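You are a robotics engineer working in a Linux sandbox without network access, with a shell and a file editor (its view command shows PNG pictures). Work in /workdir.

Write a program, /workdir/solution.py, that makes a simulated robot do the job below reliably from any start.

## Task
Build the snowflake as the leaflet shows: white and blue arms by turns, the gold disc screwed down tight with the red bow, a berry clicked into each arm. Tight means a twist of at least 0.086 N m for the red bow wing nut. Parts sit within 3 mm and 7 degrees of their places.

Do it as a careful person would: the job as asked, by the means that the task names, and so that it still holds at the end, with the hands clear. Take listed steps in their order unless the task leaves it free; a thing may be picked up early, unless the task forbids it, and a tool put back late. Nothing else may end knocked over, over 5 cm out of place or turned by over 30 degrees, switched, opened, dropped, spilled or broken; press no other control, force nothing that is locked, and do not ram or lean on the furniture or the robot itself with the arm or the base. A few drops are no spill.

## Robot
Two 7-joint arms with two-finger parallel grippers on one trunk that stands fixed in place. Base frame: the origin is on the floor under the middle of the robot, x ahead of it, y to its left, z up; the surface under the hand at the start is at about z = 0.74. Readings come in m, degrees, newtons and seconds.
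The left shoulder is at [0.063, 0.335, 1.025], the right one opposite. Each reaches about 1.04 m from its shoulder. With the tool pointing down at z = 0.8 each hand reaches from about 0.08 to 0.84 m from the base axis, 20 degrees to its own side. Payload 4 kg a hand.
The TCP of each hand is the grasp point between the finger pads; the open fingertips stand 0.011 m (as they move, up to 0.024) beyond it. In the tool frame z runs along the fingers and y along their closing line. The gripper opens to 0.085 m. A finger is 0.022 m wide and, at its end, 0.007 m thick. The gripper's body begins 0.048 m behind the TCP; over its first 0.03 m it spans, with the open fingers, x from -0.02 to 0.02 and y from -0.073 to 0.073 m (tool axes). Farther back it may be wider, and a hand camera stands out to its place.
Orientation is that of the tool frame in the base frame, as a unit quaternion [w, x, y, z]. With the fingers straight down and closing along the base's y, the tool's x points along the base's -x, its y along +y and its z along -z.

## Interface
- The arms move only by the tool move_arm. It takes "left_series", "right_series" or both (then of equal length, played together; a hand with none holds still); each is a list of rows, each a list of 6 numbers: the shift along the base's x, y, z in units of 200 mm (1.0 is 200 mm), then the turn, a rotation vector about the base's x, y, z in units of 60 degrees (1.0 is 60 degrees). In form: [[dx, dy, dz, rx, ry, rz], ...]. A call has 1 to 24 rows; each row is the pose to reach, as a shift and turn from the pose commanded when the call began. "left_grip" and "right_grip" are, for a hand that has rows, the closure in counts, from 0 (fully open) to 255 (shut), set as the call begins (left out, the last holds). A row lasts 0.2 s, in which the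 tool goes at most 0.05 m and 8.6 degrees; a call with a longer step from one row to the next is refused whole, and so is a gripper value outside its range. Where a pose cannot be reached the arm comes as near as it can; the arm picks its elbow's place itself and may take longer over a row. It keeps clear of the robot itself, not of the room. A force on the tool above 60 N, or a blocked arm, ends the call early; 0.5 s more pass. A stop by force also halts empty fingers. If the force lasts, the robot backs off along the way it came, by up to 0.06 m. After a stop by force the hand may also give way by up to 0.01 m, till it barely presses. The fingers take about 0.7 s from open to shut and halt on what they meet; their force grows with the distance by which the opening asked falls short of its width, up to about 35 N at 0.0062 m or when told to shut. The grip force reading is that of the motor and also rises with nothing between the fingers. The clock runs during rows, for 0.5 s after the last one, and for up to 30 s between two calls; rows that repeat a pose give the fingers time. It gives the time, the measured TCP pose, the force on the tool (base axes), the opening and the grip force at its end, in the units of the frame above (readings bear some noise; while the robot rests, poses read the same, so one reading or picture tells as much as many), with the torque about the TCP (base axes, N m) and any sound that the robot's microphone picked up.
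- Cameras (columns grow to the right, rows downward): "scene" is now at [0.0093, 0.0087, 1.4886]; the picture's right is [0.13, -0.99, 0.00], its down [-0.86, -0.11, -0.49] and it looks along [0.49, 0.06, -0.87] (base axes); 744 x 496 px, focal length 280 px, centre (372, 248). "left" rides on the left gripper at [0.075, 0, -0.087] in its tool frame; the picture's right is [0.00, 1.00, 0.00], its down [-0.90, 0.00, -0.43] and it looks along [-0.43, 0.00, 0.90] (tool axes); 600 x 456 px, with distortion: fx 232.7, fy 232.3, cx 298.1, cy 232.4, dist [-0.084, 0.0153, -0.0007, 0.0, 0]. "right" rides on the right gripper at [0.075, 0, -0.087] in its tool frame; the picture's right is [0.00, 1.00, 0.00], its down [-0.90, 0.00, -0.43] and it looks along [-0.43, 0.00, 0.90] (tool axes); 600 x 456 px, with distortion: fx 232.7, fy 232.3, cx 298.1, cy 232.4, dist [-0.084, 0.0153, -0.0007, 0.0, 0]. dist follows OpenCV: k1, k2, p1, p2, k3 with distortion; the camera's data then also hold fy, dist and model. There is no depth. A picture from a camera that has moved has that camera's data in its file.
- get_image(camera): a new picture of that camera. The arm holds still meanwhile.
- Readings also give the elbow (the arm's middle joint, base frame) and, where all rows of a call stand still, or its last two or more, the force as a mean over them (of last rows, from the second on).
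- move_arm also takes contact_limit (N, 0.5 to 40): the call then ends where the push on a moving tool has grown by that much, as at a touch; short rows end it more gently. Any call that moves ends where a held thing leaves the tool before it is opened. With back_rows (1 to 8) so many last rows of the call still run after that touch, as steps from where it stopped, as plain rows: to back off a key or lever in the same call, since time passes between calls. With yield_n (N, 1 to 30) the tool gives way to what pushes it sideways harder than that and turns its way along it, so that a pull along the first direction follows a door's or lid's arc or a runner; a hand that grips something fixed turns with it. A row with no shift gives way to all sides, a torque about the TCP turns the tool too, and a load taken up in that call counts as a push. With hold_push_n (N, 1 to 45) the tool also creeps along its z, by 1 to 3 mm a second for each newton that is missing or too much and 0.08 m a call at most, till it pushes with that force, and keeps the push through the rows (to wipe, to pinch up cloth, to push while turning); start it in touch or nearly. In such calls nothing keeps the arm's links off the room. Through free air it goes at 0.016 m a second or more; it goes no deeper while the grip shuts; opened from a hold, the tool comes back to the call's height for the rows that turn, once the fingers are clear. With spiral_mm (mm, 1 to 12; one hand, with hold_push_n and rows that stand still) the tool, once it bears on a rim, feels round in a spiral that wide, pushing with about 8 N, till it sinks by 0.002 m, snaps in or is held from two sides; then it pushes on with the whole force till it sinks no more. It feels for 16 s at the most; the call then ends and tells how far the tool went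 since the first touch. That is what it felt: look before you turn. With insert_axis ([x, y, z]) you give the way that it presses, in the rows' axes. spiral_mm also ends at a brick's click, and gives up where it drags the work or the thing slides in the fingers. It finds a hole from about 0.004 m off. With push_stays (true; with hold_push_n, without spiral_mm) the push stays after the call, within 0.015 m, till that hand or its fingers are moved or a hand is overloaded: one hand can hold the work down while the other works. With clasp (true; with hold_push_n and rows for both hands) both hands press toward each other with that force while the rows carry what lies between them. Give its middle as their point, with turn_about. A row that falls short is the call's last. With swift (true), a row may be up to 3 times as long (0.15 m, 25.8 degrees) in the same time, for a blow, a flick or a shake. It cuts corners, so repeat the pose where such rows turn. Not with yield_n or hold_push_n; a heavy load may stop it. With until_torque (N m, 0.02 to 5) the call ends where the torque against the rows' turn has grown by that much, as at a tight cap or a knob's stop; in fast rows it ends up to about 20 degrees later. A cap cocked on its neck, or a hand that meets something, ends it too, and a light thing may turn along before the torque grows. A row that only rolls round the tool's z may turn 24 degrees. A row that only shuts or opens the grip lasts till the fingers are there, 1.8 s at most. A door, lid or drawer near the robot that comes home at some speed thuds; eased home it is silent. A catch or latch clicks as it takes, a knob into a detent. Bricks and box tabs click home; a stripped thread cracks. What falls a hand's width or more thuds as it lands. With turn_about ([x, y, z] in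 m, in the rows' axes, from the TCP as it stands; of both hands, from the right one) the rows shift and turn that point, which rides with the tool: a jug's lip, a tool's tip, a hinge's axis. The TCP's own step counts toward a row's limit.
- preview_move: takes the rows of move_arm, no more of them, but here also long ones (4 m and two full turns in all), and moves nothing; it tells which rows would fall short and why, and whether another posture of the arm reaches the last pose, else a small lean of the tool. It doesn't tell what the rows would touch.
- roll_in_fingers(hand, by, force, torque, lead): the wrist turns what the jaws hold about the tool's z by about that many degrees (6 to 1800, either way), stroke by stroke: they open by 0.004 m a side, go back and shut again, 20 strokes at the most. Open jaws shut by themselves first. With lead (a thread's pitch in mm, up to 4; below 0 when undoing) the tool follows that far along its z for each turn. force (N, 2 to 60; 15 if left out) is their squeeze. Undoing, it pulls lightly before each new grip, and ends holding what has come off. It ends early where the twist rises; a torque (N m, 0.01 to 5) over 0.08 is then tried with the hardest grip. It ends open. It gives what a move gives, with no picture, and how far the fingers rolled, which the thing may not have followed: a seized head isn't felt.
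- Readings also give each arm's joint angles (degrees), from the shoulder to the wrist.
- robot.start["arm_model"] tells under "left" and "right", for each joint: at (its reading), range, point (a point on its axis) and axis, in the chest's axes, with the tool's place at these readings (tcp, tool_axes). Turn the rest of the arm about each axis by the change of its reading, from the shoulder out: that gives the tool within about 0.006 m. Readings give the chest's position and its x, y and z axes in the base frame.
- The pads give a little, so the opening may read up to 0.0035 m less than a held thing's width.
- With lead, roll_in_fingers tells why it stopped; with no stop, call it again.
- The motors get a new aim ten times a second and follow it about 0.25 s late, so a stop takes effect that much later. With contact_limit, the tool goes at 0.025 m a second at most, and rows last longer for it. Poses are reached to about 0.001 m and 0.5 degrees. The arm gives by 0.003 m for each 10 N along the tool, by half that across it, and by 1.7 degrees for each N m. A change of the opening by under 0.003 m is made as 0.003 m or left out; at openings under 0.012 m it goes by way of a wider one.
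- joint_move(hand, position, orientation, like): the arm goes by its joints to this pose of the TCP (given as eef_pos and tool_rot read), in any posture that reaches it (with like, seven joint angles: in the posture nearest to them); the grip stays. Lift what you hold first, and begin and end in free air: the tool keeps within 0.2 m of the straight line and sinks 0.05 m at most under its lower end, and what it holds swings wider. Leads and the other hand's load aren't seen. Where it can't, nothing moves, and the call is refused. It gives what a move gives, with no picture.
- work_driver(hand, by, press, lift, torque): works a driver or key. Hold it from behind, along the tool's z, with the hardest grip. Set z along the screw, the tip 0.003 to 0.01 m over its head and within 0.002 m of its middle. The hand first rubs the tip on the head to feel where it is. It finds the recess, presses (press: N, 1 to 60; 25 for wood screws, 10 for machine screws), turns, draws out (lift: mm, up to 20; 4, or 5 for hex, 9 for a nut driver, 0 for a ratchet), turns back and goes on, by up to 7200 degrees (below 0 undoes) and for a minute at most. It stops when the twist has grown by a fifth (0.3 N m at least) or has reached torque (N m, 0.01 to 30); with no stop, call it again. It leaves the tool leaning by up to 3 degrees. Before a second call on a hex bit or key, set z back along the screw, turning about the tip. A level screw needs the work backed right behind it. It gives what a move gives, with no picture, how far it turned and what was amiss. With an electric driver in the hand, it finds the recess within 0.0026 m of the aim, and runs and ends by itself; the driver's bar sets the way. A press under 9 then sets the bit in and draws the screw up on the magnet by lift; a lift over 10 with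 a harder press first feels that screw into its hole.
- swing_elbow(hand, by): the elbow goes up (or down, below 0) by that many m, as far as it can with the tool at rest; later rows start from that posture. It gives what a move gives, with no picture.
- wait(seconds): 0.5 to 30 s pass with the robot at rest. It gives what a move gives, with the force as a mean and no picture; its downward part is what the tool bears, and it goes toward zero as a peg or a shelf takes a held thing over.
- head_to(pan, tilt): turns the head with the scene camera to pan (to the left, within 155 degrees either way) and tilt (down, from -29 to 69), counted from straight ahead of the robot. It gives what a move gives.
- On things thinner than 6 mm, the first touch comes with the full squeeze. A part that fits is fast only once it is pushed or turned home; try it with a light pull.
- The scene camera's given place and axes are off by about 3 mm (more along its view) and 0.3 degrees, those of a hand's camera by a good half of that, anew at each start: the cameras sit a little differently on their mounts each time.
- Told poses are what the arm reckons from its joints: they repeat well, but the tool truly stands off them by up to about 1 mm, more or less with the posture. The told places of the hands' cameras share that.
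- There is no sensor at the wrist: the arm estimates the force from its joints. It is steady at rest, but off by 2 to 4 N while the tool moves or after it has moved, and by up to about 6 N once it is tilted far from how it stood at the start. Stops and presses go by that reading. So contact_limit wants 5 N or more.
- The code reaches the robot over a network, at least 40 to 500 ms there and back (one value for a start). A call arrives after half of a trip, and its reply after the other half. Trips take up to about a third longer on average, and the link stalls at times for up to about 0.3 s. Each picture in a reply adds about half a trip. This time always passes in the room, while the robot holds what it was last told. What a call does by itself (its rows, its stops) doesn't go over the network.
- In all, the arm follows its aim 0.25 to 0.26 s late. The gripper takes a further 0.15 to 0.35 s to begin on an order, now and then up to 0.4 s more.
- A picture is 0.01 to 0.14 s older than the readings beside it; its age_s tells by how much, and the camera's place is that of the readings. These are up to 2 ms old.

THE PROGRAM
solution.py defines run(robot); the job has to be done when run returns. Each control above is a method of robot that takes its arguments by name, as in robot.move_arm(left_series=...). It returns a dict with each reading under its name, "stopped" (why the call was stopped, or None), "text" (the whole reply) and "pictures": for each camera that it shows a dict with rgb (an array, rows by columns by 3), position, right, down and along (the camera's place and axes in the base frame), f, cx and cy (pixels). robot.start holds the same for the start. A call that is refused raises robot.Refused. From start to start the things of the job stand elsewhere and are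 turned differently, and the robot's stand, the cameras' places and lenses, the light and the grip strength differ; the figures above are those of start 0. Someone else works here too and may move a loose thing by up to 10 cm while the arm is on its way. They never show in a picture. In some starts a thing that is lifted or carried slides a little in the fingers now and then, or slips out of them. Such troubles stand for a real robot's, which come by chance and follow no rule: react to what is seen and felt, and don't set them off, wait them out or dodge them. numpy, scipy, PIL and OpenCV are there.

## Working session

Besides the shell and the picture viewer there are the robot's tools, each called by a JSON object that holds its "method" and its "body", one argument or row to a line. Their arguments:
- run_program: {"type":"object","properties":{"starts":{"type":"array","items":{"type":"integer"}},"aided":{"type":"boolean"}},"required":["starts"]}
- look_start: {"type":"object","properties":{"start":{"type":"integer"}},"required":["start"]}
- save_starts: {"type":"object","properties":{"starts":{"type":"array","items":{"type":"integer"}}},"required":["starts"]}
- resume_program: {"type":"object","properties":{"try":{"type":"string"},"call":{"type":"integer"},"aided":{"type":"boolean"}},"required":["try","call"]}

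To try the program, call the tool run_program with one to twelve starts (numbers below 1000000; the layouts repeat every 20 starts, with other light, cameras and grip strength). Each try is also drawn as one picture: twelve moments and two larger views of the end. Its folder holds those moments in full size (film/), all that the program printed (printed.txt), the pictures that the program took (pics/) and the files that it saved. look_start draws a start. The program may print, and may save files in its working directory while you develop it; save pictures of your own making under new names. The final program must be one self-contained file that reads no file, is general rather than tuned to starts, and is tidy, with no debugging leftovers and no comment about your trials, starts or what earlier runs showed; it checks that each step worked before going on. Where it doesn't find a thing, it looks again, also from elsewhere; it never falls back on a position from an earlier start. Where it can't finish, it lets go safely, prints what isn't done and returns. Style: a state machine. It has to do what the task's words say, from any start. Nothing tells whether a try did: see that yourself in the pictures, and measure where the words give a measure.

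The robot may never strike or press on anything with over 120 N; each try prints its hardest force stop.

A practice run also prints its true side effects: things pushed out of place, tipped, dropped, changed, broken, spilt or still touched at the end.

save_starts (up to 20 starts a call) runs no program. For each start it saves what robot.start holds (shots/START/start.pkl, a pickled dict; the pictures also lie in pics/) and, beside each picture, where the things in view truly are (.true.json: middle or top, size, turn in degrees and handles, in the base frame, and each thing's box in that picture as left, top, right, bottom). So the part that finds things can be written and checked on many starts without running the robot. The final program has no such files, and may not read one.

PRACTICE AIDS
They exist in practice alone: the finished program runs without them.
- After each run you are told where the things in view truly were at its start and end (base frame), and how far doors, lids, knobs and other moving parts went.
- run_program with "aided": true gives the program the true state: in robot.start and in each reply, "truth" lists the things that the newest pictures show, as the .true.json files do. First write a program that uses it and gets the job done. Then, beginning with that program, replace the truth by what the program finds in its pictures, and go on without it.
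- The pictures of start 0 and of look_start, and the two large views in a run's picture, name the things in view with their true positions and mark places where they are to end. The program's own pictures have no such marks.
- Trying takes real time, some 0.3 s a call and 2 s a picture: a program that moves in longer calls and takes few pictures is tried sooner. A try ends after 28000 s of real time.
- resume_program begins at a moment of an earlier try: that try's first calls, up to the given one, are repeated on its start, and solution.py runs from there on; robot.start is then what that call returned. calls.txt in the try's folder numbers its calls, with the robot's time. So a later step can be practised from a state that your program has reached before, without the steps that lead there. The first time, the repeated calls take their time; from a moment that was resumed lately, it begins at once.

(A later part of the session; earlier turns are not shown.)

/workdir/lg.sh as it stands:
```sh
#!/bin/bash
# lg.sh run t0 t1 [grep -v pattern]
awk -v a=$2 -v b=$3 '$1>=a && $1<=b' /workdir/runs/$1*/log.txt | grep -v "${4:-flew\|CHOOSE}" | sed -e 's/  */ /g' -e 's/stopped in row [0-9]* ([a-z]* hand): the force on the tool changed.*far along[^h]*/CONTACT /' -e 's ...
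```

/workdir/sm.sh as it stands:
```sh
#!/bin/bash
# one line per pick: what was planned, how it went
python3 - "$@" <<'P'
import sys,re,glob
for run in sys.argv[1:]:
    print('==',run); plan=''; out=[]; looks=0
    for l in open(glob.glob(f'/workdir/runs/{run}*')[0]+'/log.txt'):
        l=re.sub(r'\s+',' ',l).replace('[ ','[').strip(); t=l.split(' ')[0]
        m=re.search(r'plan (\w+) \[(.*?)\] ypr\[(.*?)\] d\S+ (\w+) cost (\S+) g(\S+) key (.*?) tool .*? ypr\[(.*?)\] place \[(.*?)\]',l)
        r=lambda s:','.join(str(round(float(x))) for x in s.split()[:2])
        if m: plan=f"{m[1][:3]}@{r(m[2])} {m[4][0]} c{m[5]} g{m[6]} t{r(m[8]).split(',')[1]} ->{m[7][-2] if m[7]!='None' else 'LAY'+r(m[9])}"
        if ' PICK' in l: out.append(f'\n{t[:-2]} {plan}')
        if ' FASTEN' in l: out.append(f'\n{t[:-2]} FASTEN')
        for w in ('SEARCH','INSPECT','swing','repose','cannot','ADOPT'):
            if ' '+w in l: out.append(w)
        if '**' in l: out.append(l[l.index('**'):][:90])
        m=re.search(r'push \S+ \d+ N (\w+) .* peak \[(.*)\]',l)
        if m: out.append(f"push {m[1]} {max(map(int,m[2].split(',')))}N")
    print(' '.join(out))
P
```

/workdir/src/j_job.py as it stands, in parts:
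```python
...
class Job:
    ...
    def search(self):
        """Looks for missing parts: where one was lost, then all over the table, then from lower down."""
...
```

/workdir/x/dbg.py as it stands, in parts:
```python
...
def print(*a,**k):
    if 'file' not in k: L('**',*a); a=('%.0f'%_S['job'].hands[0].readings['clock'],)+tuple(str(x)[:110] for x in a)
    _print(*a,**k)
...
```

{"method": "run_program", "body": {
  "starts": [92,100,102,104,106,107,108,109,111,95,96,99]
}}

```text
start 92: the program ran to its end; ended at 1114 s after 863 calls; force stops 0; side effects: none; picture: runs/033_start92/film.png
truly, at the start (base frame, m): white snowflake arm middle [0.359, 0.268, 0.756], turned -81.0 degrees; blue snowflake arm middle [0.409, 0.135, 0.758], turned -90.0 degrees; white snowflake arm middle [0.409, 0.065, 0.758], turned -90.0 degrees; blue snowflake arm middle [0.358, -0.235, 0.758], turned -103.0 degrees; white snowflake arm middle [0.41, -0.335, 0.758], turned -90.0 degrees; blue snowflake arm middle [0.509, -0.448, 0.758], turned 8.0 degrees; gold cover disc middle [0.53, -0.29, 0.756], turned -90.0 degrees; red berry peg middle [0.333, 0.07, 0.757], turned -132.0 degrees; red berry peg middle [0.585, 0.185, 0.757], turned -51.0 degrees; red berry peg middle [0.528, 0.165, 0.765], turned -90.0 degrees; red berry peg middle [0.48, 0.139, 0.757], turned -158.0 degrees; red berry peg middle [0.566, 0.145, 0.757], turned 136.0 degrees; red berry peg middle [0.528, 0.075, 0.765], turned -90.0 degrees; red bow wing nut middle [0.404, -0.475, 0.747], turned -22.0 degrees; snowflake hub middle [0.428, -0.1, 0.769], turned -90.0 degrees; snowflake work board middle [0.438, -0.1, 0.751], turned -90.0 degrees
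truly, at the end (base frame, m): white snowflake arm middle [0.39, -0.161, 0.758], turned 148.0 degrees; blue snowflake arm middle [0.462, -0.164, 0.758], turned -152.0 degrees; white snowflake arm middle [0.392, -0.038, 0.758], turned 30.0 degrees; blue snowflake arm middle [0.464, -0.037, 0.758], turned -30.0 degrees; white snowflake arm middle [0.5, -0.103, 0.758], turned -93.0 degrees; blue snowflake arm middle [0.355, -0.101, 0.758], turned 92.0 degrees; gold cover disc middle [0.428, -0.1, 0.774], turned -93.0 degrees; red berry peg middle [0.467, -0.172, 0.77], turned 25.0 degrees; red berry peg middle [0.347, -0.101, 0.77], turned -170.0 degrees; red berry peg middle [0.468, -0.03, 0.769], turned -91.0 degrees; red berry peg middle [0.388, -0.03, 0.77], turned 45.0 degrees; red berry peg middle [0.386, -0.169, 0.769], turned 46.0 degrees; red berry peg middle [0.508, -0.103, 0.769], turned -90.0 degrees; red bow wing nut middle [0.428, -0.1, 0.788], turned -163.0 degrees; snowflake hub middle [0.428, -0.1, 0.769], turned -91.0 degrees; snowflake work board middle [0.438, -0.1, 0.751], turned -90.0 degrees
1114 The snowflake is built.
cpu 129

start 100: the program ran to its end; ended at 2206 s after 567 calls; force stops 0; side effects: none; picture: runs/033_start100/film.png
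truly, at the start (base frame, m): white snowflake arm middle [0.359, 0.386, 0.749], turned 97.0 degrees; blue snowflake arm middle [0.36, 0.235, 0.758], turned -90.0 degrees; white snowflake arm middle [0.36, 0.165, 0.758], turned -90.0 degrees; blue snowflake arm middle [0.346, -0.116, 0.758], turned -147.0 degrees; white snowflake arm middle [0.359, -0.235, 0.758], turned -90.0 degrees; blue snowflake arm middle [0.318, -0.333, 0.758], turned -173.0 degrees; gold cover disc middle [0.48, -0.19, 0.756], turned -90.0 degrees; red berry peg middle [0.464, 0.376, 0.746], turned 86.0 degrees; red berry peg middle [0.502, 0.276, 0.757], turned 70.0 degrees; red berry peg middle [0.58, 0.321, 0.746], turned -148.0 degrees; red berry peg middle [0.476, -0.054, 0.757], turned -78.0 degrees; red berry peg middle [0.416, -0.079, 0.757], turned 156.0 degrees; red berry peg middle [0.478, 0.175, 0.765], turned -90.0 degrees; red bow wing nut middle [0.501, -0.264, 0.756], turned 73.0 degrees; snowflake leaflet middle [0.686, 0.003, 0.873], turned -101.0 degrees; snowflake hub middle [0.378, 0.0, 0.769], turned -90.0 degrees
truly, at the end (base frame, m): white snowflake arm middle [0.342, -0.063, 0.758], turned 150.0 degrees; blue snowflake arm middle [0.305, 0.0, 0.758], turned 90.0 degrees; white snowflake arm middle [0.451, 0.0, 0.758], turned -90.0 degrees; blue snowflake arm middle [0.414, 0.062, 0.758], turned -30.0 degrees; white snowflake arm middle [0.342, 0.063, 0.758], turned 30.0 degrees; blue snowflake arm middle [0.318, -0.333, 0.758], turned -173.0 degrees; gold cover disc middle [0.48, -0.19, 0.756], turned -90.0 degrees; red berry peg middle [0.464, 0.376, 0.746], turned 86.0 degrees; red berry peg middle [0.502, 0.276, 0.757], turned 70.0 degrees; red berry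 peg middle [0.58, 0.321, 0.746], turned -148.0 degrees; red berry peg middle [0.476, -0.054, 0.757], turned -78.0 degrees; red berry peg middle [0.425, 0.17, 0.755], turned 82.0 degrees; red berry peg middle [0.478, 0.175, 0.765], turned -90.0 degrees; red bow wing nut middle [0.501, -0.264, 0.756], turned 73.0 degrees
564 choose: there is no way to take the blue arm
608 choose: there is no way to take the blue arm
655 choose: there is no way to take the blue arm
697 choose: there is no way to take the blue arm
740 choose: there is no way to take the blue arm
783 choose: there is no way to take the blue arm
826 choose: there is no way to take the blue arm
873 choose: there is no way to take the blue arm
915 choose: there is no way to take the blue arm
953 choose: there is no way to take the blue arm
992 choose: there is no way to take the blue arm
1036 choose: there is no way to take the blue arm
1082 choose: there is no way to take the blue arm
1124 choose: there is no way to take the blue arm
1168 choose: there is no way to take the blue arm
1210 choose: there is no way to take the blue arm
1253 choose: there is no way to take the blue arm
1292 choose: there is no way to take the blue arm
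1327 choose: there is no way to take the blue arm
1366 choose: there is no way to take the blue arm
1408 choose: there is no way to take the blue arm
1449 choose: there is no way to take the blue arm
1489 choose: there is no way to take the blue arm
1524 choose: there is no way to take the blue arm
1564 choose: there is no way to take the blue arm
1605 choose: there is no way to take the blue arm
1649 choose: there is no way to take the blue arm
1689 choose: there is no way to take the blue arm
1731 choose: there is no way to take the blue arm
1774 choose: there is no way to take the blue arm
1810 choose: there is no way to take the blue arm
1853 choose: there is no way to take the blue arm
1900 choose: there is no way to take the blue arm
1942 choose: there is no way to take the blue arm
1985 choose: there is no way to take the blue arm
2028 choose: there is no way to take the blue arm
2071 choose: there is no way to take the blue arm
2118 choose: there is no way to take the blue arm
2160 choose: there is no way to take the blue arm
2202 choose: there is no way to take the blue arm
2206 Not done: 1 x blue arm not built in; 1 x gold disc not built in; 1 x red bow not built in; 6 x berry not built
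cpu 1425

start 102: the program ran to its end; ended at 1119 s after 825 calls; force stops 0; side effects: none; picture: runs/033_start102/film.png
truly, at the start (base frame, m): white snowflake arm middle [0.502, 0.436, 0.754], turned 161.0 degrees; blue snowflake arm middle [0.51, 0.285, 0.758], turned -90.0 degrees; white snowflake arm middle [0.51, 0.215, 0.758], turned -90.0 degrees; blue snowflake arm middle [0.448, -0.117, 0.758], turned 84.0 degrees; white snowflake arm middle [0.509, -0.185, 0.758], turned -90.0 degrees; blue snowflake arm middle [0.562, -0.315, 0.757], turned -24.0 degrees; gold cover disc middle [0.63, -0.14, 0.756], turned -90.0 degrees; red berry peg middle [0.638, 0.451, 0.746], turned -133.0 degrees; red berry peg middle [0.717, 0.339, 0.746], turned -147.0 degrees; red berry peg middle [0.693, 0.298, 0.751], turned -10.0 degrees; red berry peg middle [0.58, 0.265, 0.757], turned -96.0 degrees; red berry peg middle [0.628, 0.255, 0.765], turned -90.0 degrees; red berry peg middle [0.737, 0.301, 0.746], turned -6.0 degrees; red bow wing nut middle [0.477, -0.324, 0.752], turned -68.0 degrees; snowflake hub middle [0.528, 0.05, 0.769], turned -90.0 degrees; snowflake work board middle [0.538, 0.05, 0.751], turned -90.0 degrees
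truly, at the end (base frame, m): white snowflake arm middle [0.494, 0.112, 0.758], turned 29.0 degrees; blue snowflake arm middle [0.564, -0.012, 0.758], turned -151.0 degrees; white snowflake arm middle [0.601, 0.049, 0.758], turned -91.0 degrees; blue snowflake arm middle [0.566, 0.112, 0.758], turned -32.0 degrees; white snowflake arm middle [0.492, -0.012, 0.758], turned 148.0 degrees; blue snowflake arm middle [0.457, 0.05, 0.758], turned 90.0 degrees; gold cover disc middle [0.53, 0.05, 0.774], turned -89.0 degrees; red berry peg middle [0.609, 0.049, 0.769], turned 76.0 degrees; red berry peg middle [0.49, 0.12, 0.769], turned -155.0 degrees; red berry peg middle [0.569, -0.02, 0.769], turned 133.0 degrees; red berry peg middle [0.448, 0.05, 0.769], turned -74.0 degrees; red berry peg middle [0.57, 0.119, 0.769], turned -92.0 degrees; red berry peg middle [0.487, -0.019, 0.77], turned 62.0 degrees; red bow wing nut middle [0.529, 0.05, 0.788], turned -53.0 degrees
152 pick: the left hand fell short: stopped in row 4 (left hand): the held thing left the tool; the commanded pose
220 place: the left hand fell short: stopped in row 11 (left hand): the held thing left the tool; the commanded po
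1119 The snowflake is built.
cpu 108

start 104: the program ran to its end; ended at 1125 s after 762 calls; force stops 0; side effects: none; picture: runs/033_start104/film.png
truly, at the start (base frame, m): white snowflake arm middle [0.396, 0.333, 0.753], turned 119.0 degrees; blue snowflake arm middle [0.359, 0.185, 0.758], turned -90.0 degrees; white snowflake arm middle [0.359, 0.115, 0.758], turned -90.0 degrees; blue snowflake arm middle [0.304, -0.162, 0.758], turned -10.0 degrees; white snowflake arm middle [0.36, -0.285, 0.758], turned -90.0 degrees; blue snowflake arm middle [0.425, -0.387, 0.758], turned -3.0 degrees; gold cover disc middle [0.48, -0.24, 0.756], turned -90.0 degrees; red berry peg middle [0.277, 0.181, 0.757], turned 151.0 degrees; red berry peg middle [0.478, 0.245, 0.765], turned -90.0 degrees; red berry peg middle [0.552, 0.244, 0.747], turned -172.0 degrees; red berry peg middle [0.478, 0.185, 0.765], turned -90.0 degrees; red berry peg middle [0.434, 0.2, 0.757], turned 65.0 degrees; red berry peg middle [0.478, 0.125, 0.765], turned -90.0 degrees; red bow wing nut middle [0.318, -0.407, 0.756], turned -75.0 degrees; snowflake hub middle [0.378, -0.05, 0.769], turned -90.0 degrees; snowflake leaflet middle [0.663, -0.013, 0.873], turned -93.0 degrees
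truly, at the end (base frame, m): white snowflake arm middle [0.45, -0.051, 0.758], turned -91.0 degrees; blue snowflake arm middle [0.415, 0.013, 0.758], turned -32.0 degrees; white snowflake arm middle [0.343, 0.014, 0.758], turned 28.0 degrees; blue snowflake arm middle [0.306, -0.049, 0.758], turned 89.0 degrees; white snowflake arm middle [0.341, -0.112, 0.758], turned 151.0 degrees; blue snowflake arm middle [0.414, -0.112, 0.758], turned -149.0 degrees; gold cover disc middle [0.378, -0.05, 0.774], turned -93.0 degrees; red berry peg middle [0.297, -0.049, 0.77], turned 66.0 degrees; red berry peg middle [0.339, 0.021, 0.769], turned -92.0 degrees; red berry peg middle [0.337, -0.119, 0.769], turned -43.0 degrees; red berry peg middle [0.419, 0.02, 0.769], turned -95.0 degrees; red berry peg middle [0.418, -0.12, 0.769], turned 177.0 degrees; red berry peg middle [0.459, -0.051, 0.769], turned -90.0 degrees; red bow wing nut middle [0.377, -0.049, 0.788], turned -20.0 degrees
245 pick: the right hand fell short: stopped in row 3 (right hand): the held thing left the tool; the commanded po
1125 The snowflake is built.
cpu 93

start 106: the program ran to its end; ended at 1143 s after 769 calls; force stops 0; side effects: none; picture: runs/033_start106/film.png
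truly, at the start (base frame, m): white snowflake arm middle [0.492, 0.205, 0.758], turned 27.0 degrees; blue snowflake arm middle [0.459, 0.085, 0.758], turned -90.0 degrees; white snowflake arm middle [0.459, 0.015, 0.758], turned -90.0 degrees; blue snowflake arm middle [0.477, -0.283, 0.758], turned -84.0 degrees; white snowflake arm middle [0.46, -0.385, 0.758], turned -90.0 degrees; blue snowflake arm middle [0.364, -0.472, 0.758], turned 8.0 degrees; gold cover disc middle [0.58, -0.34, 0.756], turned -90.0 degrees; red berry peg middle [0.403, 0.196, 0.757], turned -158.0 degrees; red berry peg middle [0.666, 0.145, 0.746], turned 104.0 degrees; red berry peg middle [0.606, 0.139, 0.757], turned -139.0 degrees; red berry peg middle [0.578, 0.085, 0.765], turned -90.0 degrees; red berry peg middle [0.544, 0.085, 0.757], turned -176.0 degrees; red berry peg middle [0.481, -0.23, 0.757], turned -171.0 degrees; red bow wing nut middle [0.474, -0.46, 0.756], turned 129.0 degrees; snowflake hub middle [0.478, -0.15, 0.769], turned -90.0 degrees; snowflake work board middle [0.488, -0.15, 0.751], turned -90.0 degrees
truly, at the end (base frame, m): white snowflake arm middle [0.443, -0.087, 0.758], turned 29.0 degrees; blue snowflake arm middle [0.512, -0.214, 0.758], turned -152.0 degrees; white snowflake arm middle [0.55, -0.151, 0.758], turned -91.0 degrees; blue snowflake arm middle [0.515, -0.089, 0.758], turned -32.0 degrees; white snowflake arm middle [0.44, -0.211, 0.758], turned 148.0 degrees; blue snowflake arm middle [0.406, -0.15, 0.758], turned 90.0 degrees; gold cover disc middle [0.478, -0.15, 0.774], turned -90.0 degrees; red berry peg middle [0.516, -0.221, 0.769], turned 12.0 degrees; red berry peg middle [0.436, -0.218, 0.77], turned 164.0 degrees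; red berry peg middle [0.397, -0.15, 0.769], turned 44.0 degrees; red berry peg middle [0.558, -0.151, 0.769], turned -92.0 degrees; red berry peg middle [0.439, -0.08, 0.77], turned 25.0 degrees; red berry peg middle [0.52, -0.082, 0.769], turned -86.0 degrees; red bow wing nut middle [0.478, -0.15, 0.788], turned -87.0 degrees; snowflake hub middle [0.478, -0.15, 0.769], turned -91.0 degrees; snowflake work board middle [0.488, -0.15, 0.751], turned -90.0 degrees
1143 The snowflake is built.
cpu 91

start 107: the program ran to its end; ended at 1213 s after 849 calls; force stops 0; side effects: none; picture: runs/033_start107/film.png
truly, at the start (base frame, m): white snowflake arm middle [0.53, 0.337, 0.754], turned -170.0 degrees; blue snowflake arm middle [0.493, 0.197, 0.758], turned 115.0 degrees; white snowflake arm middle [0.46, 0.115, 0.758], turned -90.0 degrees; blue snowflake arm middle [0.475, -0.184, 0.758], turned 105.0 degrees; white snowflake arm middle [0.459, -0.285, 0.758], turned -90.0 degrees; blue snowflake arm middle [0.51, -0.388, 0.758], turned 8.0 degrees; gold cover disc middle [0.58, -0.24, 0.756], turned -90.0 degrees; red berry peg middle [0.389, 0.149, 0.757], turned 171.0 degrees; red berry peg middle [0.649, 0.252, 0.746], turned 152.0 degrees; red berry peg middle [0.619, 0.223, 0.757], turned 151.0 degrees; red berry peg middle [0.669, 0.182, 0.746], turned -60.0 degrees; red berry peg middle [0.62, 0.175, 0.757], turned -90.0 degrees; red berry peg middle [0.578, 0.125, 0.765], turned -90.0 degrees; red bow wing nut middle [0.395, -0.362, 0.756], turned -5.0 degrees; snowflake leaflet middle [0.773, -0.169, 0.873], turned -85.0 degrees; snowflake hub middle [0.478, -0.05, 0.769], turned -90.0 degrees
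truly, at the end (base frame, m): white snowflake arm middle [0.441, 0.013, 0.758], turned 30.0 degrees; blue snowflake arm middle [0.513, 0.012, 0.758], turned -29.0 degrees; white snowflake arm middle [0.549, -0.051, 0.758], turned -91.0 degrees; blue snowflake arm middle [0.405, -0.05, 0.758], turned 91.0 degrees; white snowflake arm middle [0.439, -0.113, 0.758], turned 149.0 degrees; blue snowflake arm middle [0.511, -0.113, 0.758], turned -151.0 degrees; gold cover disc middle [0.477, -0.05, 0.774], turned -92.0 degrees; red berry peg middle [0.437, 0.021, 0.769], turned 99.0 degrees; red berry peg middle [0.434, -0.12, 0.769], turned -63.0 degrees; red berry peg middle [0.397, -0.05, 0.769], turned -163.0 degrees; red berry peg middle [0.517, 0.02, 0.77], turned -149.0 degrees; red berry peg middle [0.516, -0.12, 0.769], turned -70.0 degrees; red berry peg middle [0.558, -0.052, 0.769], turned -92.0 degrees; red bow wing nut middle [0.477, -0.05, 0.788], turned -24.0 degrees
688 place: the berry's stem does not find the hole
703 place: the berry's stem does not find the hole
918 approach: there is no way to take the berry
1213 The snowflake is built.
cpu 108

start 108: the program ran to its end; ended at 892 s after 722 calls; force stops 0; side effects: none; picture: runs/033_start108/film.png
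truly, at the start (base frame, m): white snowflake arm middle [0.555, 0.319, 0.757], turned -20.0 degrees; blue snowflake arm middle [0.509, 0.185, 0.758], turned -90.0 degrees; white snowflake arm middle [0.509, 0.115, 0.758], turned -90.0 degrees; blue snowflake arm middle [0.446, -0.168, 0.758], turned -127.0 degrees; white snowflake arm middle [0.482, -0.285, 0.758], turned 150.0 degrees; blue snowflake arm middle [0.444, -0.418, 0.756], turned -6.0 degrees; gold cover disc middle [0.63, -0.24, 0.756], turned -90.0 degrees; red berry peg middle [0.433, 0.275, 0.757], turned -3.0 degrees; red berry peg middle [0.668, 0.227, 0.757], turned -53.0 degrees; red berry peg middle [0.628, 0.215, 0.765], turned -90.0 degrees; red berry peg middle [0.658, 0.162, 0.757], turned -161.0 degrees; red berry peg middle [0.628, 0.155, 0.765], turned -90.0 degrees; red berry peg middle [0.628, 0.125, 0.765], turned -90.0 degrees; red bow wing nut middle [0.618, -0.311, 0.756], turned -136.0 degrees; snowflake hub middle [0.528, -0.05, 0.769], turned -90.0 degrees; snowflake work board middle [0.538, -0.05, 0.751], turned -90.0 degrees
truly, at the end (base frame, m): white snowflake arm middle [0.602, -0.053, 0.758], turned -92.0 degrees; blue snowflake arm middle [0.567, 0.011, 0.758], turned -32.0 degrees; white snowflake arm middle [0.491, -0.113, 0.758], turned 149.0 degrees; blue snowflake arm middle [0.457, -0.048, 0.758], turned 88.0 degrees; white snowflake arm middle [0.495, 0.012, 0.758], turned 29.0 degrees; blue snowflake arm middle [0.564, -0.114, 0.758], turned -152.0 degrees; gold cover disc middle [0.529, -0.051, 0.774], turned -89.0 degrees; red berry peg middle [0.568, -0.122, 0.77], turned 4.0 degrees; red berry peg middle [0.487, -0.121, 0.769], turned 106.0 degrees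; red berry peg middle [0.449, -0.048, 0.769], turned -90.0 degrees; red berry peg middle [0.491, 0.02, 0.769], turned -89.0 degrees; red bow wing nut middle [0.529, -0.051, 0.788], turned 109.0 degrees
892 The snowflake is built.
cpu 78

start 109: the program ran to its end; ended at 1147 s after 768 calls; force stops 0; side effects: none; picture: runs/033_start109/film.png
truly, at the start (base frame, m): white snowflake arm middle [0.316, 0.39, 0.753], turned -169.0 degrees; blue snowflake arm middle [0.359, 0.235, 0.758], turned -90.0 degrees; white snowflake arm middle [0.36, 0.165, 0.758], turned -90.0 degrees; blue snowflake arm middle [0.341, -0.15, 0.758], turned 128.0 degrees; white snowflake arm middle [0.359, -0.235, 0.758], turned -90.0 degrees; blue snowflake arm middle [0.448, -0.36, 0.758], turned 68.0 degrees; gold cover disc middle [0.468, -0.191, 0.756], turned 119.0 degrees; red berry peg middle [0.263, 0.116, 0.757], turned 44.0 degrees; red berry peg middle [0.478, 0.295, 0.765], turned -90.0 degrees; red berry peg middle [0.478, 0.265, 0.765], turned -90.0 degrees; red berry peg middle [0.48, -0.054, 0.757], turned -100.0 degrees; red berry peg middle [0.518, 0.243, 0.757], turned 9.0 degrees; red berry peg middle [0.435, 0.241, 0.757], turned 64.0 degrees; red bow wing nut middle [0.278, -0.31, 0.756], turned -66.0 degrees; snowflake hub middle [0.378, 0.0, 0.769], turned -90.0 degrees; snowflake work board middle [0.388, 0.0, 0.751], turned -90.0 degrees
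truly, at the end (base frame, m): white snowflake arm middle [0.343, -0.062, 0.758], turned 150.0 degrees; blue snowflake arm middle [0.307, 0.001, 0.758], turned 90.0 degrees; white snowflake arm middle [0.342, 0.062, 0.758], turned 31.0 degrees; blue snowflake arm middle [0.415, 0.063, 0.758], turned -31.0 degrees; white snowflake arm middle [0.451, -0.001, 0.758], turned -91.0 degrees; blue snowflake arm middle [0.414, -0.061, 0.758], turned -151.0 degrees; gold cover disc middle [0.379, 0.0, 0.774], turned 118.0 degrees; red berry peg middle [0.299, 0.001, 0.769], turned -147.0 degrees; red berry peg middle [0.419, 0.07, 0.769], turned -91.0 degrees; red berry peg middle [0.459, -0.001, 0.769], turned -90.0 degrees; red berry peg middle [0.338, 0.069, 0.769], turned -35.0 degrees; red berry peg middle [0.339, -0.069, 0.77], turned -164.0 degrees; red berry peg middle [0.418, -0.069, 0.768], turned 102.0 degrees; red bow wing nut middle [0.379, 0.001, 0.788], turned -81.0 degrees
1147 The snowflake is built.
cpu 106

start 111: the program ran to its end; ended at 1414 s after 855 calls; force stops 0; side effects: none; picture: runs/033_start111/film.png
truly, at the start (base frame, m): white snowflake arm middle [0.455, 0.196, 0.758], turned 161.0 degrees; blue snowflake arm middle [0.509, 0.085, 0.758], turned -90.0 degrees; white snowflake arm middle [0.509, 0.015, 0.758], turned -90.0 degrees; blue snowflake arm middle [0.492, -0.263, 0.758], turned -35.0 degrees; white snowflake arm middle [0.51, -0.385, 0.758], turned -90.0 degrees; blue snowflake arm middle [0.609, -0.454, 0.758], turned -158.0 degrees; gold cover disc middle [0.63, -0.34, 0.756], turned -90.0 degrees; red berry peg middle [0.572, 0.15, 0.757], turned -13.0 degrees; red berry peg middle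 [0.664, 0.134, 0.757], turned 86.0 degrees; red berry peg middle [0.728, 0.119, 0.746], turned -38.0 degrees; red berry peg middle [0.615, -0.196, 0.757], turned 100.0 degrees; red berry peg middle [0.715, 0.095, 0.746], turned 12.0 degrees; red berry peg middle [0.663, 0.078, 0.757], turned -166.0 degrees; red bow wing nut middle [0.472, -0.527, 0.747], turned 177.0 degrees; snowflake hub middle [0.528, -0.15, 0.769], turned -90.0 degrees; snowflake work board middle [0.538, -0.15, 0.751], turned -90.0 degrees
truly, at the end (base frame, m): white snowflake arm middle [0.493, -0.087, 0.758], turned 30.0 degrees; blue snowflake arm middle [0.565, -0.213, 0.758], turned -149.0 degrees; white snowflake arm middle [0.492, -0.212, 0.758], turned 149.0 degrees; blue snowflake arm middle [0.456, -0.149, 0.758], turned 89.0 degrees; white snowflake arm middle [0.6, -0.15, 0.758], turned -88.0 degrees; blue snowflake arm middle [0.565, -0.088, 0.758], turned -29.0 degrees; gold cover disc middle [0.529, -0.151, 0.774], turned -88.0 degrees; red berry peg middle [0.57, -0.22, 0.77], turned -178.0 degrees; red berry peg middle [0.569, -0.08, 0.769], turned -164.0 degrees; red berry peg middle [0.489, -0.079, 0.769], turned -165.0 degrees; red berry peg middle [0.488, -0.219, 0.769], turned 161.0 degrees; red berry peg middle [0.447, -0.149, 0.77], turned -77.0 degrees; red bow wing nut middle [0.529, -0.15, 0.788], turned 145.0 degrees; snowflake hub middle [0.529, -0.15, 0.769], turned -91.0 degrees; snowflake work board middle [0.538, -0.15, 0.751], turned -90.0 degrees
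155 place: the right hand fell short: stopped in row 8 (right hand): the held thing left the tool; the commanded p
1035 approach: there is no way to take the berry
1344 place: the left hand fell short: stopped in row 16 (left hand): the held thing left the tool; the commanded po
1414 The snowflake is built.
cpu 128

start 95: the program ran to its end; ended at 1104 s after 768 calls; force stops 0; side effects: none; picture: runs/033_start95/film.png
truly, at the start (base frame, m): white snowflake arm middle [0.427, 0.261, 0.758], turned 25.0 degrees; blue snowflake arm middle [0.459, 0.135, 0.758], turned -90.0 degrees; white snowflake arm middle [0.459, 0.065, 0.758], turned -90.0 degrees; blue snowflake arm middle [0.442, -0.236, 0.758], turned 52.0 degrees; white snowflake arm middle [0.46, -0.335, 0.758], turned -90.0 degrees; blue snowflake arm middle [0.46, -0.405, 0.758], turned -90.0 degrees; gold cover disc middle [0.567, -0.29, 0.756], turned -150.0 degrees; red berry peg middle [0.509, 0.256, 0.757], turned 174.0 degrees; red berry peg middle [0.611, 0.173, 0.757], turned -19.0 degrees; red berry peg middle [0.651, 0.214, 0.746], turned 122.0 degrees; red berry peg middle [0.578, 0.135, 0.765], turned -90.0 degrees; red berry peg middle [0.578, 0.105, 0.765], turned -90.0 degrees; red berry peg middle [0.539, 0.112, 0.757], turned 41.0 degrees; red bow wing nut middle [0.545, -0.413, 0.756], turned -101.0 degrees; snowflake hub middle [0.478, -0.1, 0.769], turned -90.0 degrees; snowflake work board middle [0.488, -0.1, 0.751], turned -90.0 degrees
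truly, at the end (base frame, m): white snowflake arm middle [0.551, -0.101, 0.758], turned -92.0 degrees; blue snowflake arm middle [0.514, -0.163, 0.758], turned -151.0 degrees; white snowflake arm middle [0.441, -0.037, 0.758], turned 31.0 degrees; blue snowflake arm middle [0.407, -0.1, 0.758], turned 90.0 degrees; white snowflake arm middle [0.442, -0.162, 0.758], turned 148.0 degrees; blue snowflake arm middle [0.515, -0.038, 0.758], turned -31.0 degrees; gold cover disc middle [0.479, -0.1, 0.774], turned -148.0 degrees; red berry peg middle [0.437, -0.03, 0.77], turned -55.0 degrees; red berry peg middle [0.519, -0.17, 0.769], turned 75.0 degrees; red berry peg middle [0.437, -0.169, 0.769], turned -66.0 degrees; red berry peg middle [0.519, -0.031, 0.769], turned -92.0 degrees; red berry peg middle [0.559, -0.101, 0.769], turned -88.0 degrees; red berry peg middle [0.398, -0.1, 0.769], turned -166.0 degrees; red bow wing nut middle [0.479, -0.1, 0.788], turned -32.0 degrees; snowflake hub middle [0.479, -0.1, 0.769], turned -89.0 degrees
1104 The snowflake is built.
cpu 102

start 96: the program ran to its end; ended at 1146 s after 762 calls; force stops 0; side effects: none; picture: runs/033_start96/film.png
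truly, at the start (base frame, m): white snowflake arm middle [0.379, 0.287, 0.753], turned 126.0 degrees; blue snowflake arm middle [0.359, 0.135, 0.758], turned -90.0 degrees; white snowflake arm middle [0.359, 0.065, 0.758], turned -90.0 degrees; blue snowflake arm middle [0.437, -0.199, 0.758], turned 76.0 degrees; white snowflake arm middle [0.36, -0.335, 0.758], turned -90.0 degrees; blue snowflake arm middle [0.391, -0.443, 0.758], turned -159.0 degrees; gold cover disc middle [0.48, -0.29, 0.756], turned -90.0 degrees; red berry peg middle [0.294, -0.021, 0.757], turned -12.0 degrees; red berry peg middle [0.532, 0.181, 0.757], turned -48.0 degrees; red berry peg middle [0.478, 0.165, 0.765], turned -90.0 degrees; red berry peg middle [0.583, 0.144, 0.746], turned 40.0 degrees; red berry peg middle [0.478, 0.105, 0.765], turned -90.0 degrees; red berry peg middle [0.446, 0.136, 0.757], turned -81.0 degrees; red bow wing nut middle [0.503, -0.466, 0.753], turned 22.0 degrees; snowflake hub middle [0.378, -0.1, 0.769], turned -90.0 degrees; snowflake work board middle [0.388, -0.1, 0.751], turned -90.0 degrees
truly, at the end (base frame, m): white snowflake arm middle [0.451, -0.1, 0.758], turned -90.0 degrees; blue snowflake arm middle [0.305, -0.1, 0.758], turned 89.0 degrees; white snowflake arm middle [0.342, -0.162, 0.758], turned 150.0 degrees; blue snowflake arm middle [0.414, -0.161, 0.758], turned -149.0 degrees; white snowflake arm middle [0.341, -0.037, 0.758], turned 30.0 degrees; blue snowflake arm middle [0.414, -0.037, 0.758], turned -29.0 degrees; gold cover disc middle [0.378, -0.101, 0.774], turned -79.0 degrees; red berry peg middle [0.337, -0.03, 0.769], turned -175.0 degrees; red berry peg middle [0.297, -0.099, 0.77], turned -124.0 degrees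; red berry peg middle [0.418, -0.029, 0.769], turned -92.0 degrees; red berry peg middle [0.338, -0.17, 0.77], turned -44.0 degrees; red berry peg middle [0.46, -0.1, 0.769], turned -89.0 degrees; red berry peg middle [0.419, -0.168, 0.769], turned -73.0 degrees; red bow wing nut middle [0.378, -0.1, 0.788], turned -145.0 degrees; snowflake hub middle [0.378, -0.1, 0.769], turned -90.0 degrees; snowflake work board middle [0.388, -0.1, 0.751], turned -90.0 degrees
1146 The snowflake is built.
cpu 97

start 99: the program ran to its end; ended at 1304 s after 926 calls; force stops 0; side effects: none; picture: runs/033_start99/film.png
truly, at the start (base frame, m): white snowflake arm middle [0.363, 0.28, 0.758], turned -13.0 degrees; blue snowflake arm middle [0.409, 0.185, 0.758], turned -90.0 degrees; white snowflake arm middle [0.409, 0.115, 0.758], turned -90.0 degrees; blue snowflake arm middle [0.403, -0.172, 0.758], turned 14.0 degrees; white snowflake arm middle [0.41, -0.285, 0.758], turned -90.0 degrees; blue snowflake arm middle [0.437, -0.424, 0.755], turned 56.0 degrees; gold cover disc middle [0.529, -0.257, 0.756], turned -105.0 degrees; red berry peg middle [0.44, 0.356, 0.748], turned -86.0 degrees; red berry peg middle [0.573, 0.22, 0.757], turned -160.0 degrees; red berry peg middle [0.502, 0.241, 0.757], turned 30.0 degrees; red berry peg middle [0.612, 0.184, 0.746], turned -175.0 degrees; red berry peg middle [0.571, -0.106, 0.757], turned -137.0 degrees; red berry peg middle [0.575, 0.188, 0.757], turned -68.0 degrees; red bow wing nut middle [0.489, -0.339, 0.756], turned -42.0 degrees; snowflake hub middle [0.428, -0.05, 0.769], turned -90.0 degrees; snowflake work board middle [0.438, -0.05, 0.751], turned -90.0 degrees
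truly, at the end (base frame, m): white snowflake arm middle [0.499, -0.051, 0.758], turned -90.0 degrees; blue snowflake arm middle [0.462, -0.112, 0.758], turned -151.0 degrees; white snowflake arm middle [0.392, 0.013, 0.758], turned 30.0 degrees; blue snowflake arm middle [0.464, 0.012, 0.758], turned -30.0 degrees; white snowflake arm middle [0.392, -0.112, 0.758], turned 149.0 degrees; blue snowflake arm middle [0.356, -0.049, 0.758], turned 89.0 degrees; gold cover disc middle [0.428, -0.05, 0.774], turned -106.0 degrees; red berry peg middle [0.508, -0.051, 0.769], turned -135.0 degrees; red berry peg middle [0.388, 0.02, 0.769], turned -55.0 degrees; red berry peg middle [0.469, 0.019, 0.769], turned -54.0 degrees; red berry peg middle [0.347, -0.049, 0.77], turned -175.0 degrees; red berry peg middle [0.466, -0.12, 0.77], turned -75.0 degrees; red berry peg middle [0.388, -0.119, 0.77], turned 179.0 degrees; red bow wing nut middle [0.428, -0.05, 0.788], turned -159.0 degrees
1304 The snowflake is built.
cpu 112
```

```bash
cd /workdir && ls runs/033_start92/film | head -30; ls runs/033_start92/pics | tail -5; ./sm.sh 033_start100 | cut -c1-200; cat x/end.py
```

```text
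00_0s.png
01_34s.png
02_74s.png
03_115s.png
04_178s.png
05_254s.png
06_393s.png
07_541s.png
08_706s.png
09_825s.png
10_969s.png
11_1114s.png
904_right.png
914_right.json
914_right.png
917_right.json
917_right.png
== 033_start100
cannot swing 
104 whi@358,166 r c1.5 g0.0 t0 ->0 
158 whi@310,-198 l c0.8 g0.0 t0 ->2 
195 blu@344,-114 l c1.5 g1.0 t0 ->LAY358,-164 
231 whi@360,386 l c4.3 g2.2 t0 ->4 SEARCH 
294 blu@356,-164 l c0.3 g0.0 t0 ->1 
340 blu@357,236 r c0.4 g0.0 t0 ->3 
384 ber@421,-80 r c1.1 g0.0 t0 ->LAY427,166 ** choose: there is no way to take the blue arm ** choose: there is no way to take the blue arm ** choose: there is no way to take the blue arm ** choose: t
from dev import *
import sys
ims=[]
for run in sys.argv[1:]:
    d=glob.glob(f'runs/{run}*')[0]
    f=[f for f in sorted(glob.glob(d+'/pics/*.png'),key=lambda f:int(f.split('/')[-1].split('_')[0])) if 'scene' not in f][-1]
    im=cv2.imread(f)[20:340,130:470].copy(); cv2.putText(im,run,(4,14),0,.5,(0,255,0),1); ims.append(im)
show(ims,cols=4)
```

View /workdir/runs/033_start92/film.png

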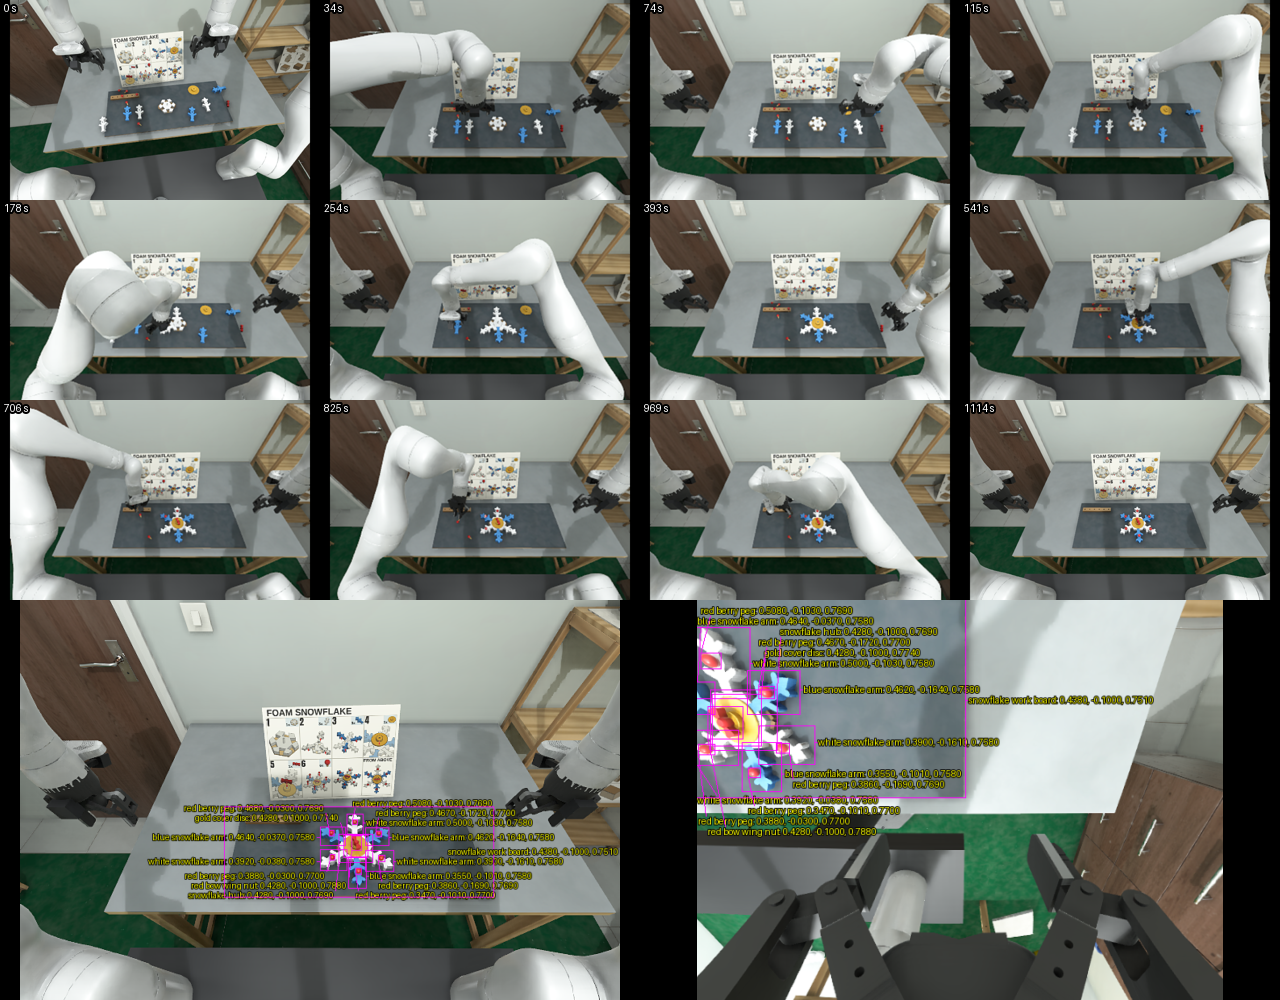

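```bash
cd /workdir && cat > x/offs.py <<'E'
import glob,re,sys,numpy as np
np.set_printoptions(precision=1,suppress=True,linewidth=200)
A=[]
for pat in sys.argv[1:]:
  for d in sorted(glob.glob(f'/workdir/runs/{pat}*')):
    first,last,hub={}, {},None; insp=False
    for l in open(d+'/log.txt'):
        l=l.replace('[ ','[')
        m=re.search(r"sight \('arm', (\d)\) \[(.*?)\] ypr\[(.*?)\]",l)
        if 'INSPECT' in l: insp=True
        if m:
            v=[*map(float,m[2].split()),float(m[3].split()[0])]
            (last if insp else first)[int(m[1])]=v
        m=re.search(r"seat \('arm', (\d)\) \[(.*?)\] ypr\[(.*?)\]",l)
        if m:
            h=(float(m[3].split()[0])-60*int(m[1])+180)%360-180
            if insp: hub=h
            else: hub0=h
    if len(last)==6:
        F=np.array([first.get(k,[np.nan]*4) for k in range(6)]); Lt=np.array([last[k] for k in range(6)])
        print(d[-11:],'hub %.1f->%.1f'%(hub0,hub),'y0',F[:,1],'y1',Lt[:,1],'x1',Lt[:,0],'max %.1f'%np.hypot(Lt[:,0],Lt[:,1]).max())
        A.append(np.c_[F,Lt,np.full(6,hub)])
A=np.vstack(A); print('mean',np.nanmean(A,0),'sd',np.nanstd(A,0))
E
python3 x/offs.py 028 033
```

```text
028_start70 hub 0.1->0.8 y0 [ 0.2  0.2  0.4 -0.5  0.2  0.8] y1 [-1.4 -1.8 -1.4 -0.9 -0.7 -1.4] x1 [ 0.  -1.4 -0.8 -1.6  0.1 -0.4] max 2.3
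028_start72 hub -0.1->-0.3 y0 [ 0.3 -0.5 -0.1 -0.7 -0.   0.1] y1 [ 0.5 -0.5 -0.6 -0.1  0.5  0.6] x1 [-0.7 -0.6 -0.6 -0.9 -0.  -0.6] max 0.9
028_start73 hub 0.0->-1.2 y0 [-0.1 -0.2  0.2 -0.2  0.   0.2] y1 [ 1.7  0.6 -0.6 -0.7 -1.   0.7] x1 [ 0.1 -0.8 -0.6 -0.8 -1.4 -1.3] max 1.7
028_start74 hub 0.4->-0.7 y0 [-0.2 -0.7  0.3 -0.3  0.6  0.1] y1 [-0.  -0.3 -0.  -0.2  1.   1.4] x1 [-0.8 -0.8 -0.1 -0.6 -0.8 -0.7] max 1.6
028_start75 hub 0.3->-0.2 y0 [-0.4  0.1 -0.1 -0.2 -0.4  0.2] y1 [ 0.8 -1.6 -0.3 -1.8  0.2  0.7] x1 [ 0.4 -0.2  0.6 -0.5 -0.9 -0.3] max 1.9
028_start76 hub 0.6->-0.6 y0 [ 0.1 -0.4  0.1  0.1  0.2  0.1] y1 [-1.4 -0.9 -0.3  0.8 -0.6 -0.1] x1 [-0.8 -0.3 -1.6 -0.7  0.1 -0.3] max 1.6
028_start77 hub -0.1->-1.3 y0 [-0.3 -0.2  0.4  0.2 -0.5 -0.4] y1 [ 1.6  1.2  0.4  0.4 -0.8  0.9] x1 [ 0.1 -0.5 -1.  -0.2 -1.4 -1.3] max 1.6
028_start78 hub -0.3->-0.7 y0 [-0.2 -0.8  0.6  0.3 -0.5  0.4] y1 [ 0.5 -0.6  0.4  0.4  0.3 -0.3] x1 [ 0.2 -1.  -1.5  0.1 -0.3 -1. ] max 1.6
028_start79 hub 0.1->-0.2 y0 [ 0.3  0.2  0.4 -0.8  0.6 -0.4] y1 [ 1.2 -0.4 -0.6 -0.7 -0.3  0.6] x1 [-0.  -0.  -0.8 -0.3 -1.4  0.2] max 1.4
028_start81 hub 0.1->0.0 y0 [ 0.3 -0.1  0.5  0.3  0.3  0.4] y1 [-0.1 -1.2 -0.1  0.3  0.9  0.6] x1 [ 0.   0.6 -1.6 -0.8 -1.4 -1.5] max 1.7
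028_start83 hub 0.1->-1.2 y0 [ 0.8 -0.2 -0.1 -0.3  0.3  0.5] y1 [-0.7 -1.3 -0.1  0.1  0.6 -0.3] x1 [ 1.  -0.4 -0.8 -1.1 -0.  -0.9] max 1.4
028_start85 hub 0.1->-1.3 y0 [ 0.1 -0.3 -0.3  0.2 -0.3 -1. ] y1 [-1.2 -0.8  0.1  1.7  1.  -0.1] x1 [-1.1 -1.  -1.1 -0.5 -0.4 -0.1] max 1.8
33_start102 hub -0.2->-0.1 y0 [ 0.9  0.  -0.6  0.5  0.4  0.4] y1 [-1.3 -1.3 -0.5  0.4 -0.2 -0.5] x1 [-0.7 -1.4 -1.7 -0.5 -0.2 -0.7] max 1.9
33_start104 hub 0.2->-0.9 y0 [ 0.1 -0.9 -0.1 -0.2  0.3  0.4] y1 [ 0.  -0.9 -1.5  0.   0.8  1.4] x1 [ 0.5  0.3 -0.5 -1.3 -0.9 -0. ] max 1.6
33_start106 hub -0.1->-0.9 y0 [-0.  -0.7 -0.7  0.2 -0.1  0.5] y1 [ 0.4 -1.2 -0.8  0.6 -0.6 -0.3] x1 [-0.7 -0.9 -0.8 -0.5 -1.2 -0.1] max 1.5
33_start107 hub -0.4->-1.3 y0 [ 0.1 -0.3 -0.5  0.5  0.7 -0. ] y1 [ 0.3  0.5 -0.2  0.7  0.1  0.9] x1 [ 0.3 -0.4 -0.2 -1.6  0.1 -1.1] max 1.7
33_start108 hub -0.4->-1.2 y0 [-0.4  1.2 -0.  -0.6  0.4  0.1] y1 [-0.6 -1.3 -1.1 -1.3  0.2  0.4] x1 [ 0.7  0.2 -1.2 -1.1 -0.1 -0.2] max 1.7
33_start109 hub -0.6->0.1 y0 [-0.1  0.3  0.6  0.8  0.3 -0.2] y1 [-1.6 -0.7  1.   0.   1.1 -0.8] x1 [-0.5 -1.  -1.3 -1.3 -0.4 -0.9] max 1.7
33_start111 hub -0.2->-1.0 y0 [-0.5 -0.1  0.2  0.1  0.7  0.1] y1 [ 1.8  1.  -0.2 -0.1  0.1  2.1] x1 [-0.7  0.   0.2 -0.  -1.5 -0.4] max 2.1
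033_start92 hub 0.4->-0.8 y0 [-0.7 -0.1  0.1  0.4 -0.   0.4] y1 [-1.3  0.4 -0.1  1.  -0.7 -0.1] x1 [-0.3  0.4 -0.6 -0.8 -1.3 -0.3] max 1.5
033_start95 hub 0.3->0.5 y0 [-0.2 -0.   0.5 -0.6  0.4  0.1] y1 [-2.3 -1.7  0.3 -0.5 -1.1 -1.1] x1 [-0.3 -0.9 -0.4 -1.3 -0.4  0.3] max 2.3
033_start96 hub 0.6->0.1 y0 [ 0.1 -0.  -0.7 -0.6  0.2  0.2] y1 [-0.4 -0.1 -0.1 -0.3  0.1  0.7] x1 [ 1.1  0.3 -0.3 -0.2 -0.4 -1. ] max 1.2
033_start99 hub -0.5->-0.4 y0 [ 0.3  0.1 -0.4 -0.5  1.4 -0.2] y1 [-0.8 -0.7  0.2  0.1  0.6 -0.9] x1 [-0.8 -1.2 -0.7 -1.  -0.8 -0.8] max 1.4
mean [ 0.1  0.  -0.1  0.  -0.6 -0.1  0.5 -0.2 -0.6] sd [0.5 0.4 0.7 0.4 0.6 0.9 0.4 1.1 0.6]
```

```bash
cd /workdir && ./lg.sh 033_start100 395 480 "flew\|CHOOSE" | head -30; cat x/t21.py | head -30; grep -n "def hand_cloud" -B45 -A25 src/b_view.py | head -90
```

```text
 421.3 sink 28.0 of 28.0 [-1.8 -0.7 0.9] None 
 421.3 look 58 call 213 right [423.9 -82.2 776. ] ypr[156.3 -0. 179.8] gap 0.0239
 424.5 grip 12.0 -> 15.5 20.7
 424.5 look 59 call 216 right [424.3 -80.9 776.5] ypr[156.3 0.2 -179.8] gap 0.0155
 424.5 held [3.4 0.1 19.9] ypr[26.6 -88.8 -27.1] m 0.77 [0.49 1. ]
 426.9 look 60 call 218 right [423.7 -80.8 826.6] ypr[156.3 0.2 -179.8] gap 0.0155
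 426.9 held [3.6 0.2 20.1] ypr[52.8 -88.5 -53.9] m 0.87 [0.83 0.91]
 426.9 PLACE call 218 cpu 76
 431.3 look 61 call 221 right [424.5 167.9 802. ] ypr[119. 19.8 -179.1] gap 0.0155
 431.3 held [3.6 0.2 20.1] ypr[52.8 -88.5 -53.9] m 0.85 [0.89 0.82]
 435.9 sink 25.6 of 27.7 [-0.5 -1.2 5.3] None 
 438.9 grip 24.0 -> 23.1 0.0
 440.6 look 62 call 227 right [425.2 168.8 826.8] ypr[119. 19.7 -179.1] gap 0.0231
 440.6 saw ber[500, 272, 757]t91 ber[428, 166, 757]t74 ber[478, 176, 770]t0 missing []
 440.6 plan none
 477.4 look 63 call 230 right [315.8 -328.5 824.6] ypr[1.4 0.1 180. ] gap 0.0853
 477.4 saw blu[319, -331, 767]t0 missing []
from dev import *
def test(run,pairs,near):
    V=views(run); B=bench_of(run)
    for i,j in pairs:
        B.loose=[]; t0=time.time(); ts=[t for t in B.observe(V[i]) if apart(t.position,near)<.03]; t1=time.time()
        if not ts: print(i,'none'); continue
        t=ts[0]; s=desc(t.pose); f=Finder(B,[V[i],V[j]],[B.hidden(V[i]),B.hidden(V[j])]).again(t)
        print(i,j,t.kind,s,'t%.0f'%tilt_of(t.pose),'->',desc(f.pose),'t%.0f'%tilt_of(f.pose),'mid',(middle(Thing(t.kind,f.pose))*1e3).round(1),'m %.2f'%f.match,np.round(f.matches,2),'cpu %.1f %.1f'%(t1-t0,time.time()-t1))
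test('025_start65',[(65,71),(71,65),(64,71),(68,71),(69,71),(70,68),(73,71)],[.389,-.317])
test('025_start63',[(60,61),(61,62),(62,64),(66,68),(70,68),(72,68)],[.44,-.428])
test('025_start65',[(152,153),(153,152),(154,152),(156,152),(157,152),(158,165),(161,165),(164,165),(166,165)],[.432,.214])
72-            self.channels[mix] = cv2.GaussianBlur(self.rgb @ np.float32(mix), (0, 0), 0.6)
73-        return self.channels[mix]
74-
75-
76-def sample(image, pixels):
77-    return map_coordinates(image, [pixels[..., 1], pixels[..., 0]], order=1, mode="nearest")
78-
79-
80-# ---------------------------------------------------------------- the hand's shape
81-
82-def fingertip(gap):
83-    """How far the fingertips stand beyond the TCP at this opening."""
84-    return np.interp(gap, np.array([0, 18, 28, 38, 52, 69, 85]) * MM,
85-                     np.array([24.1, 24.0, 23.6, 22.8, 20.6, 16.6, 11.0]) * MM)
86-
87-
88-def finger_pieces(gap):
89-    """The fingers and the palm as convex pieces in the tool frame; the two pads come first."""
90-    y, tip = gap / 2 / MM, fingertip(gap) / MM
91-    knuckle = np.interp(gap, [0, 0.018, 0.052, 0.085], [62, 66, 71, 74])
92-    side = [box(-11, 11, y, y + 7.5, tip - 38, tip),
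93-            box(-11, 11, y + 7, y + 13, tip - 40, tip - 6),
94-            np.vstack([box(-14, 14, y + 1, y + 28, tip - 52, tip - 41),
95-                       box(-14, 14, knuckle - 14, knuckle, -85, -65)]),
96-            np.vstack([box(-19.5, 19.5, y, y + 13, tip - 50, tip - 38),
97-                       box(-19.5, 19.5, 7, 20, -80, -68)])]
98-    pieces = [piece * [1, sign, 1] for piece in side for sign in (1, -1)]
99-    return [piece * MM for piece in pieces + [box(-18, 18, -32, 32, -100, -47)]]
100-
101-
102-WRIST_PIECES = [piece * MM for piece in (
103-    np.vstack([ring(39, -100), ring(39, -160)]),
104-    np.vstack([ring(42, -160), ring(48, -330)]),
105-    box(35, 102, -20, 20, -128, -82),
106-    box(-58, -30, -21, 21, -121, -82),
107-    box(35, 90, -47, 47, -174, -132))]
108-WRIST_CLOUD = surface(WRIST_PIECES, 16 * MM)
109-
110-
111-@lru_cache(maxsize=None)
112-def finger_cloud(millimetres):
113-    pieces = finger_pieces(millimetres * MM)
114-    return np.vstack([surface(pieces[:4], 3.5 * MM), surface(pieces[4:], 10 * MM)])
115-
116-
117:def hand_cloud(*gaps):
118-    """Points all over the hand, with the fingers at each of these openings."""
119-    return np.vstack([WRIST_CLOUD] + [finger_cloud(round(gap / MM)) for gap in gaps])
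120-
121-
```

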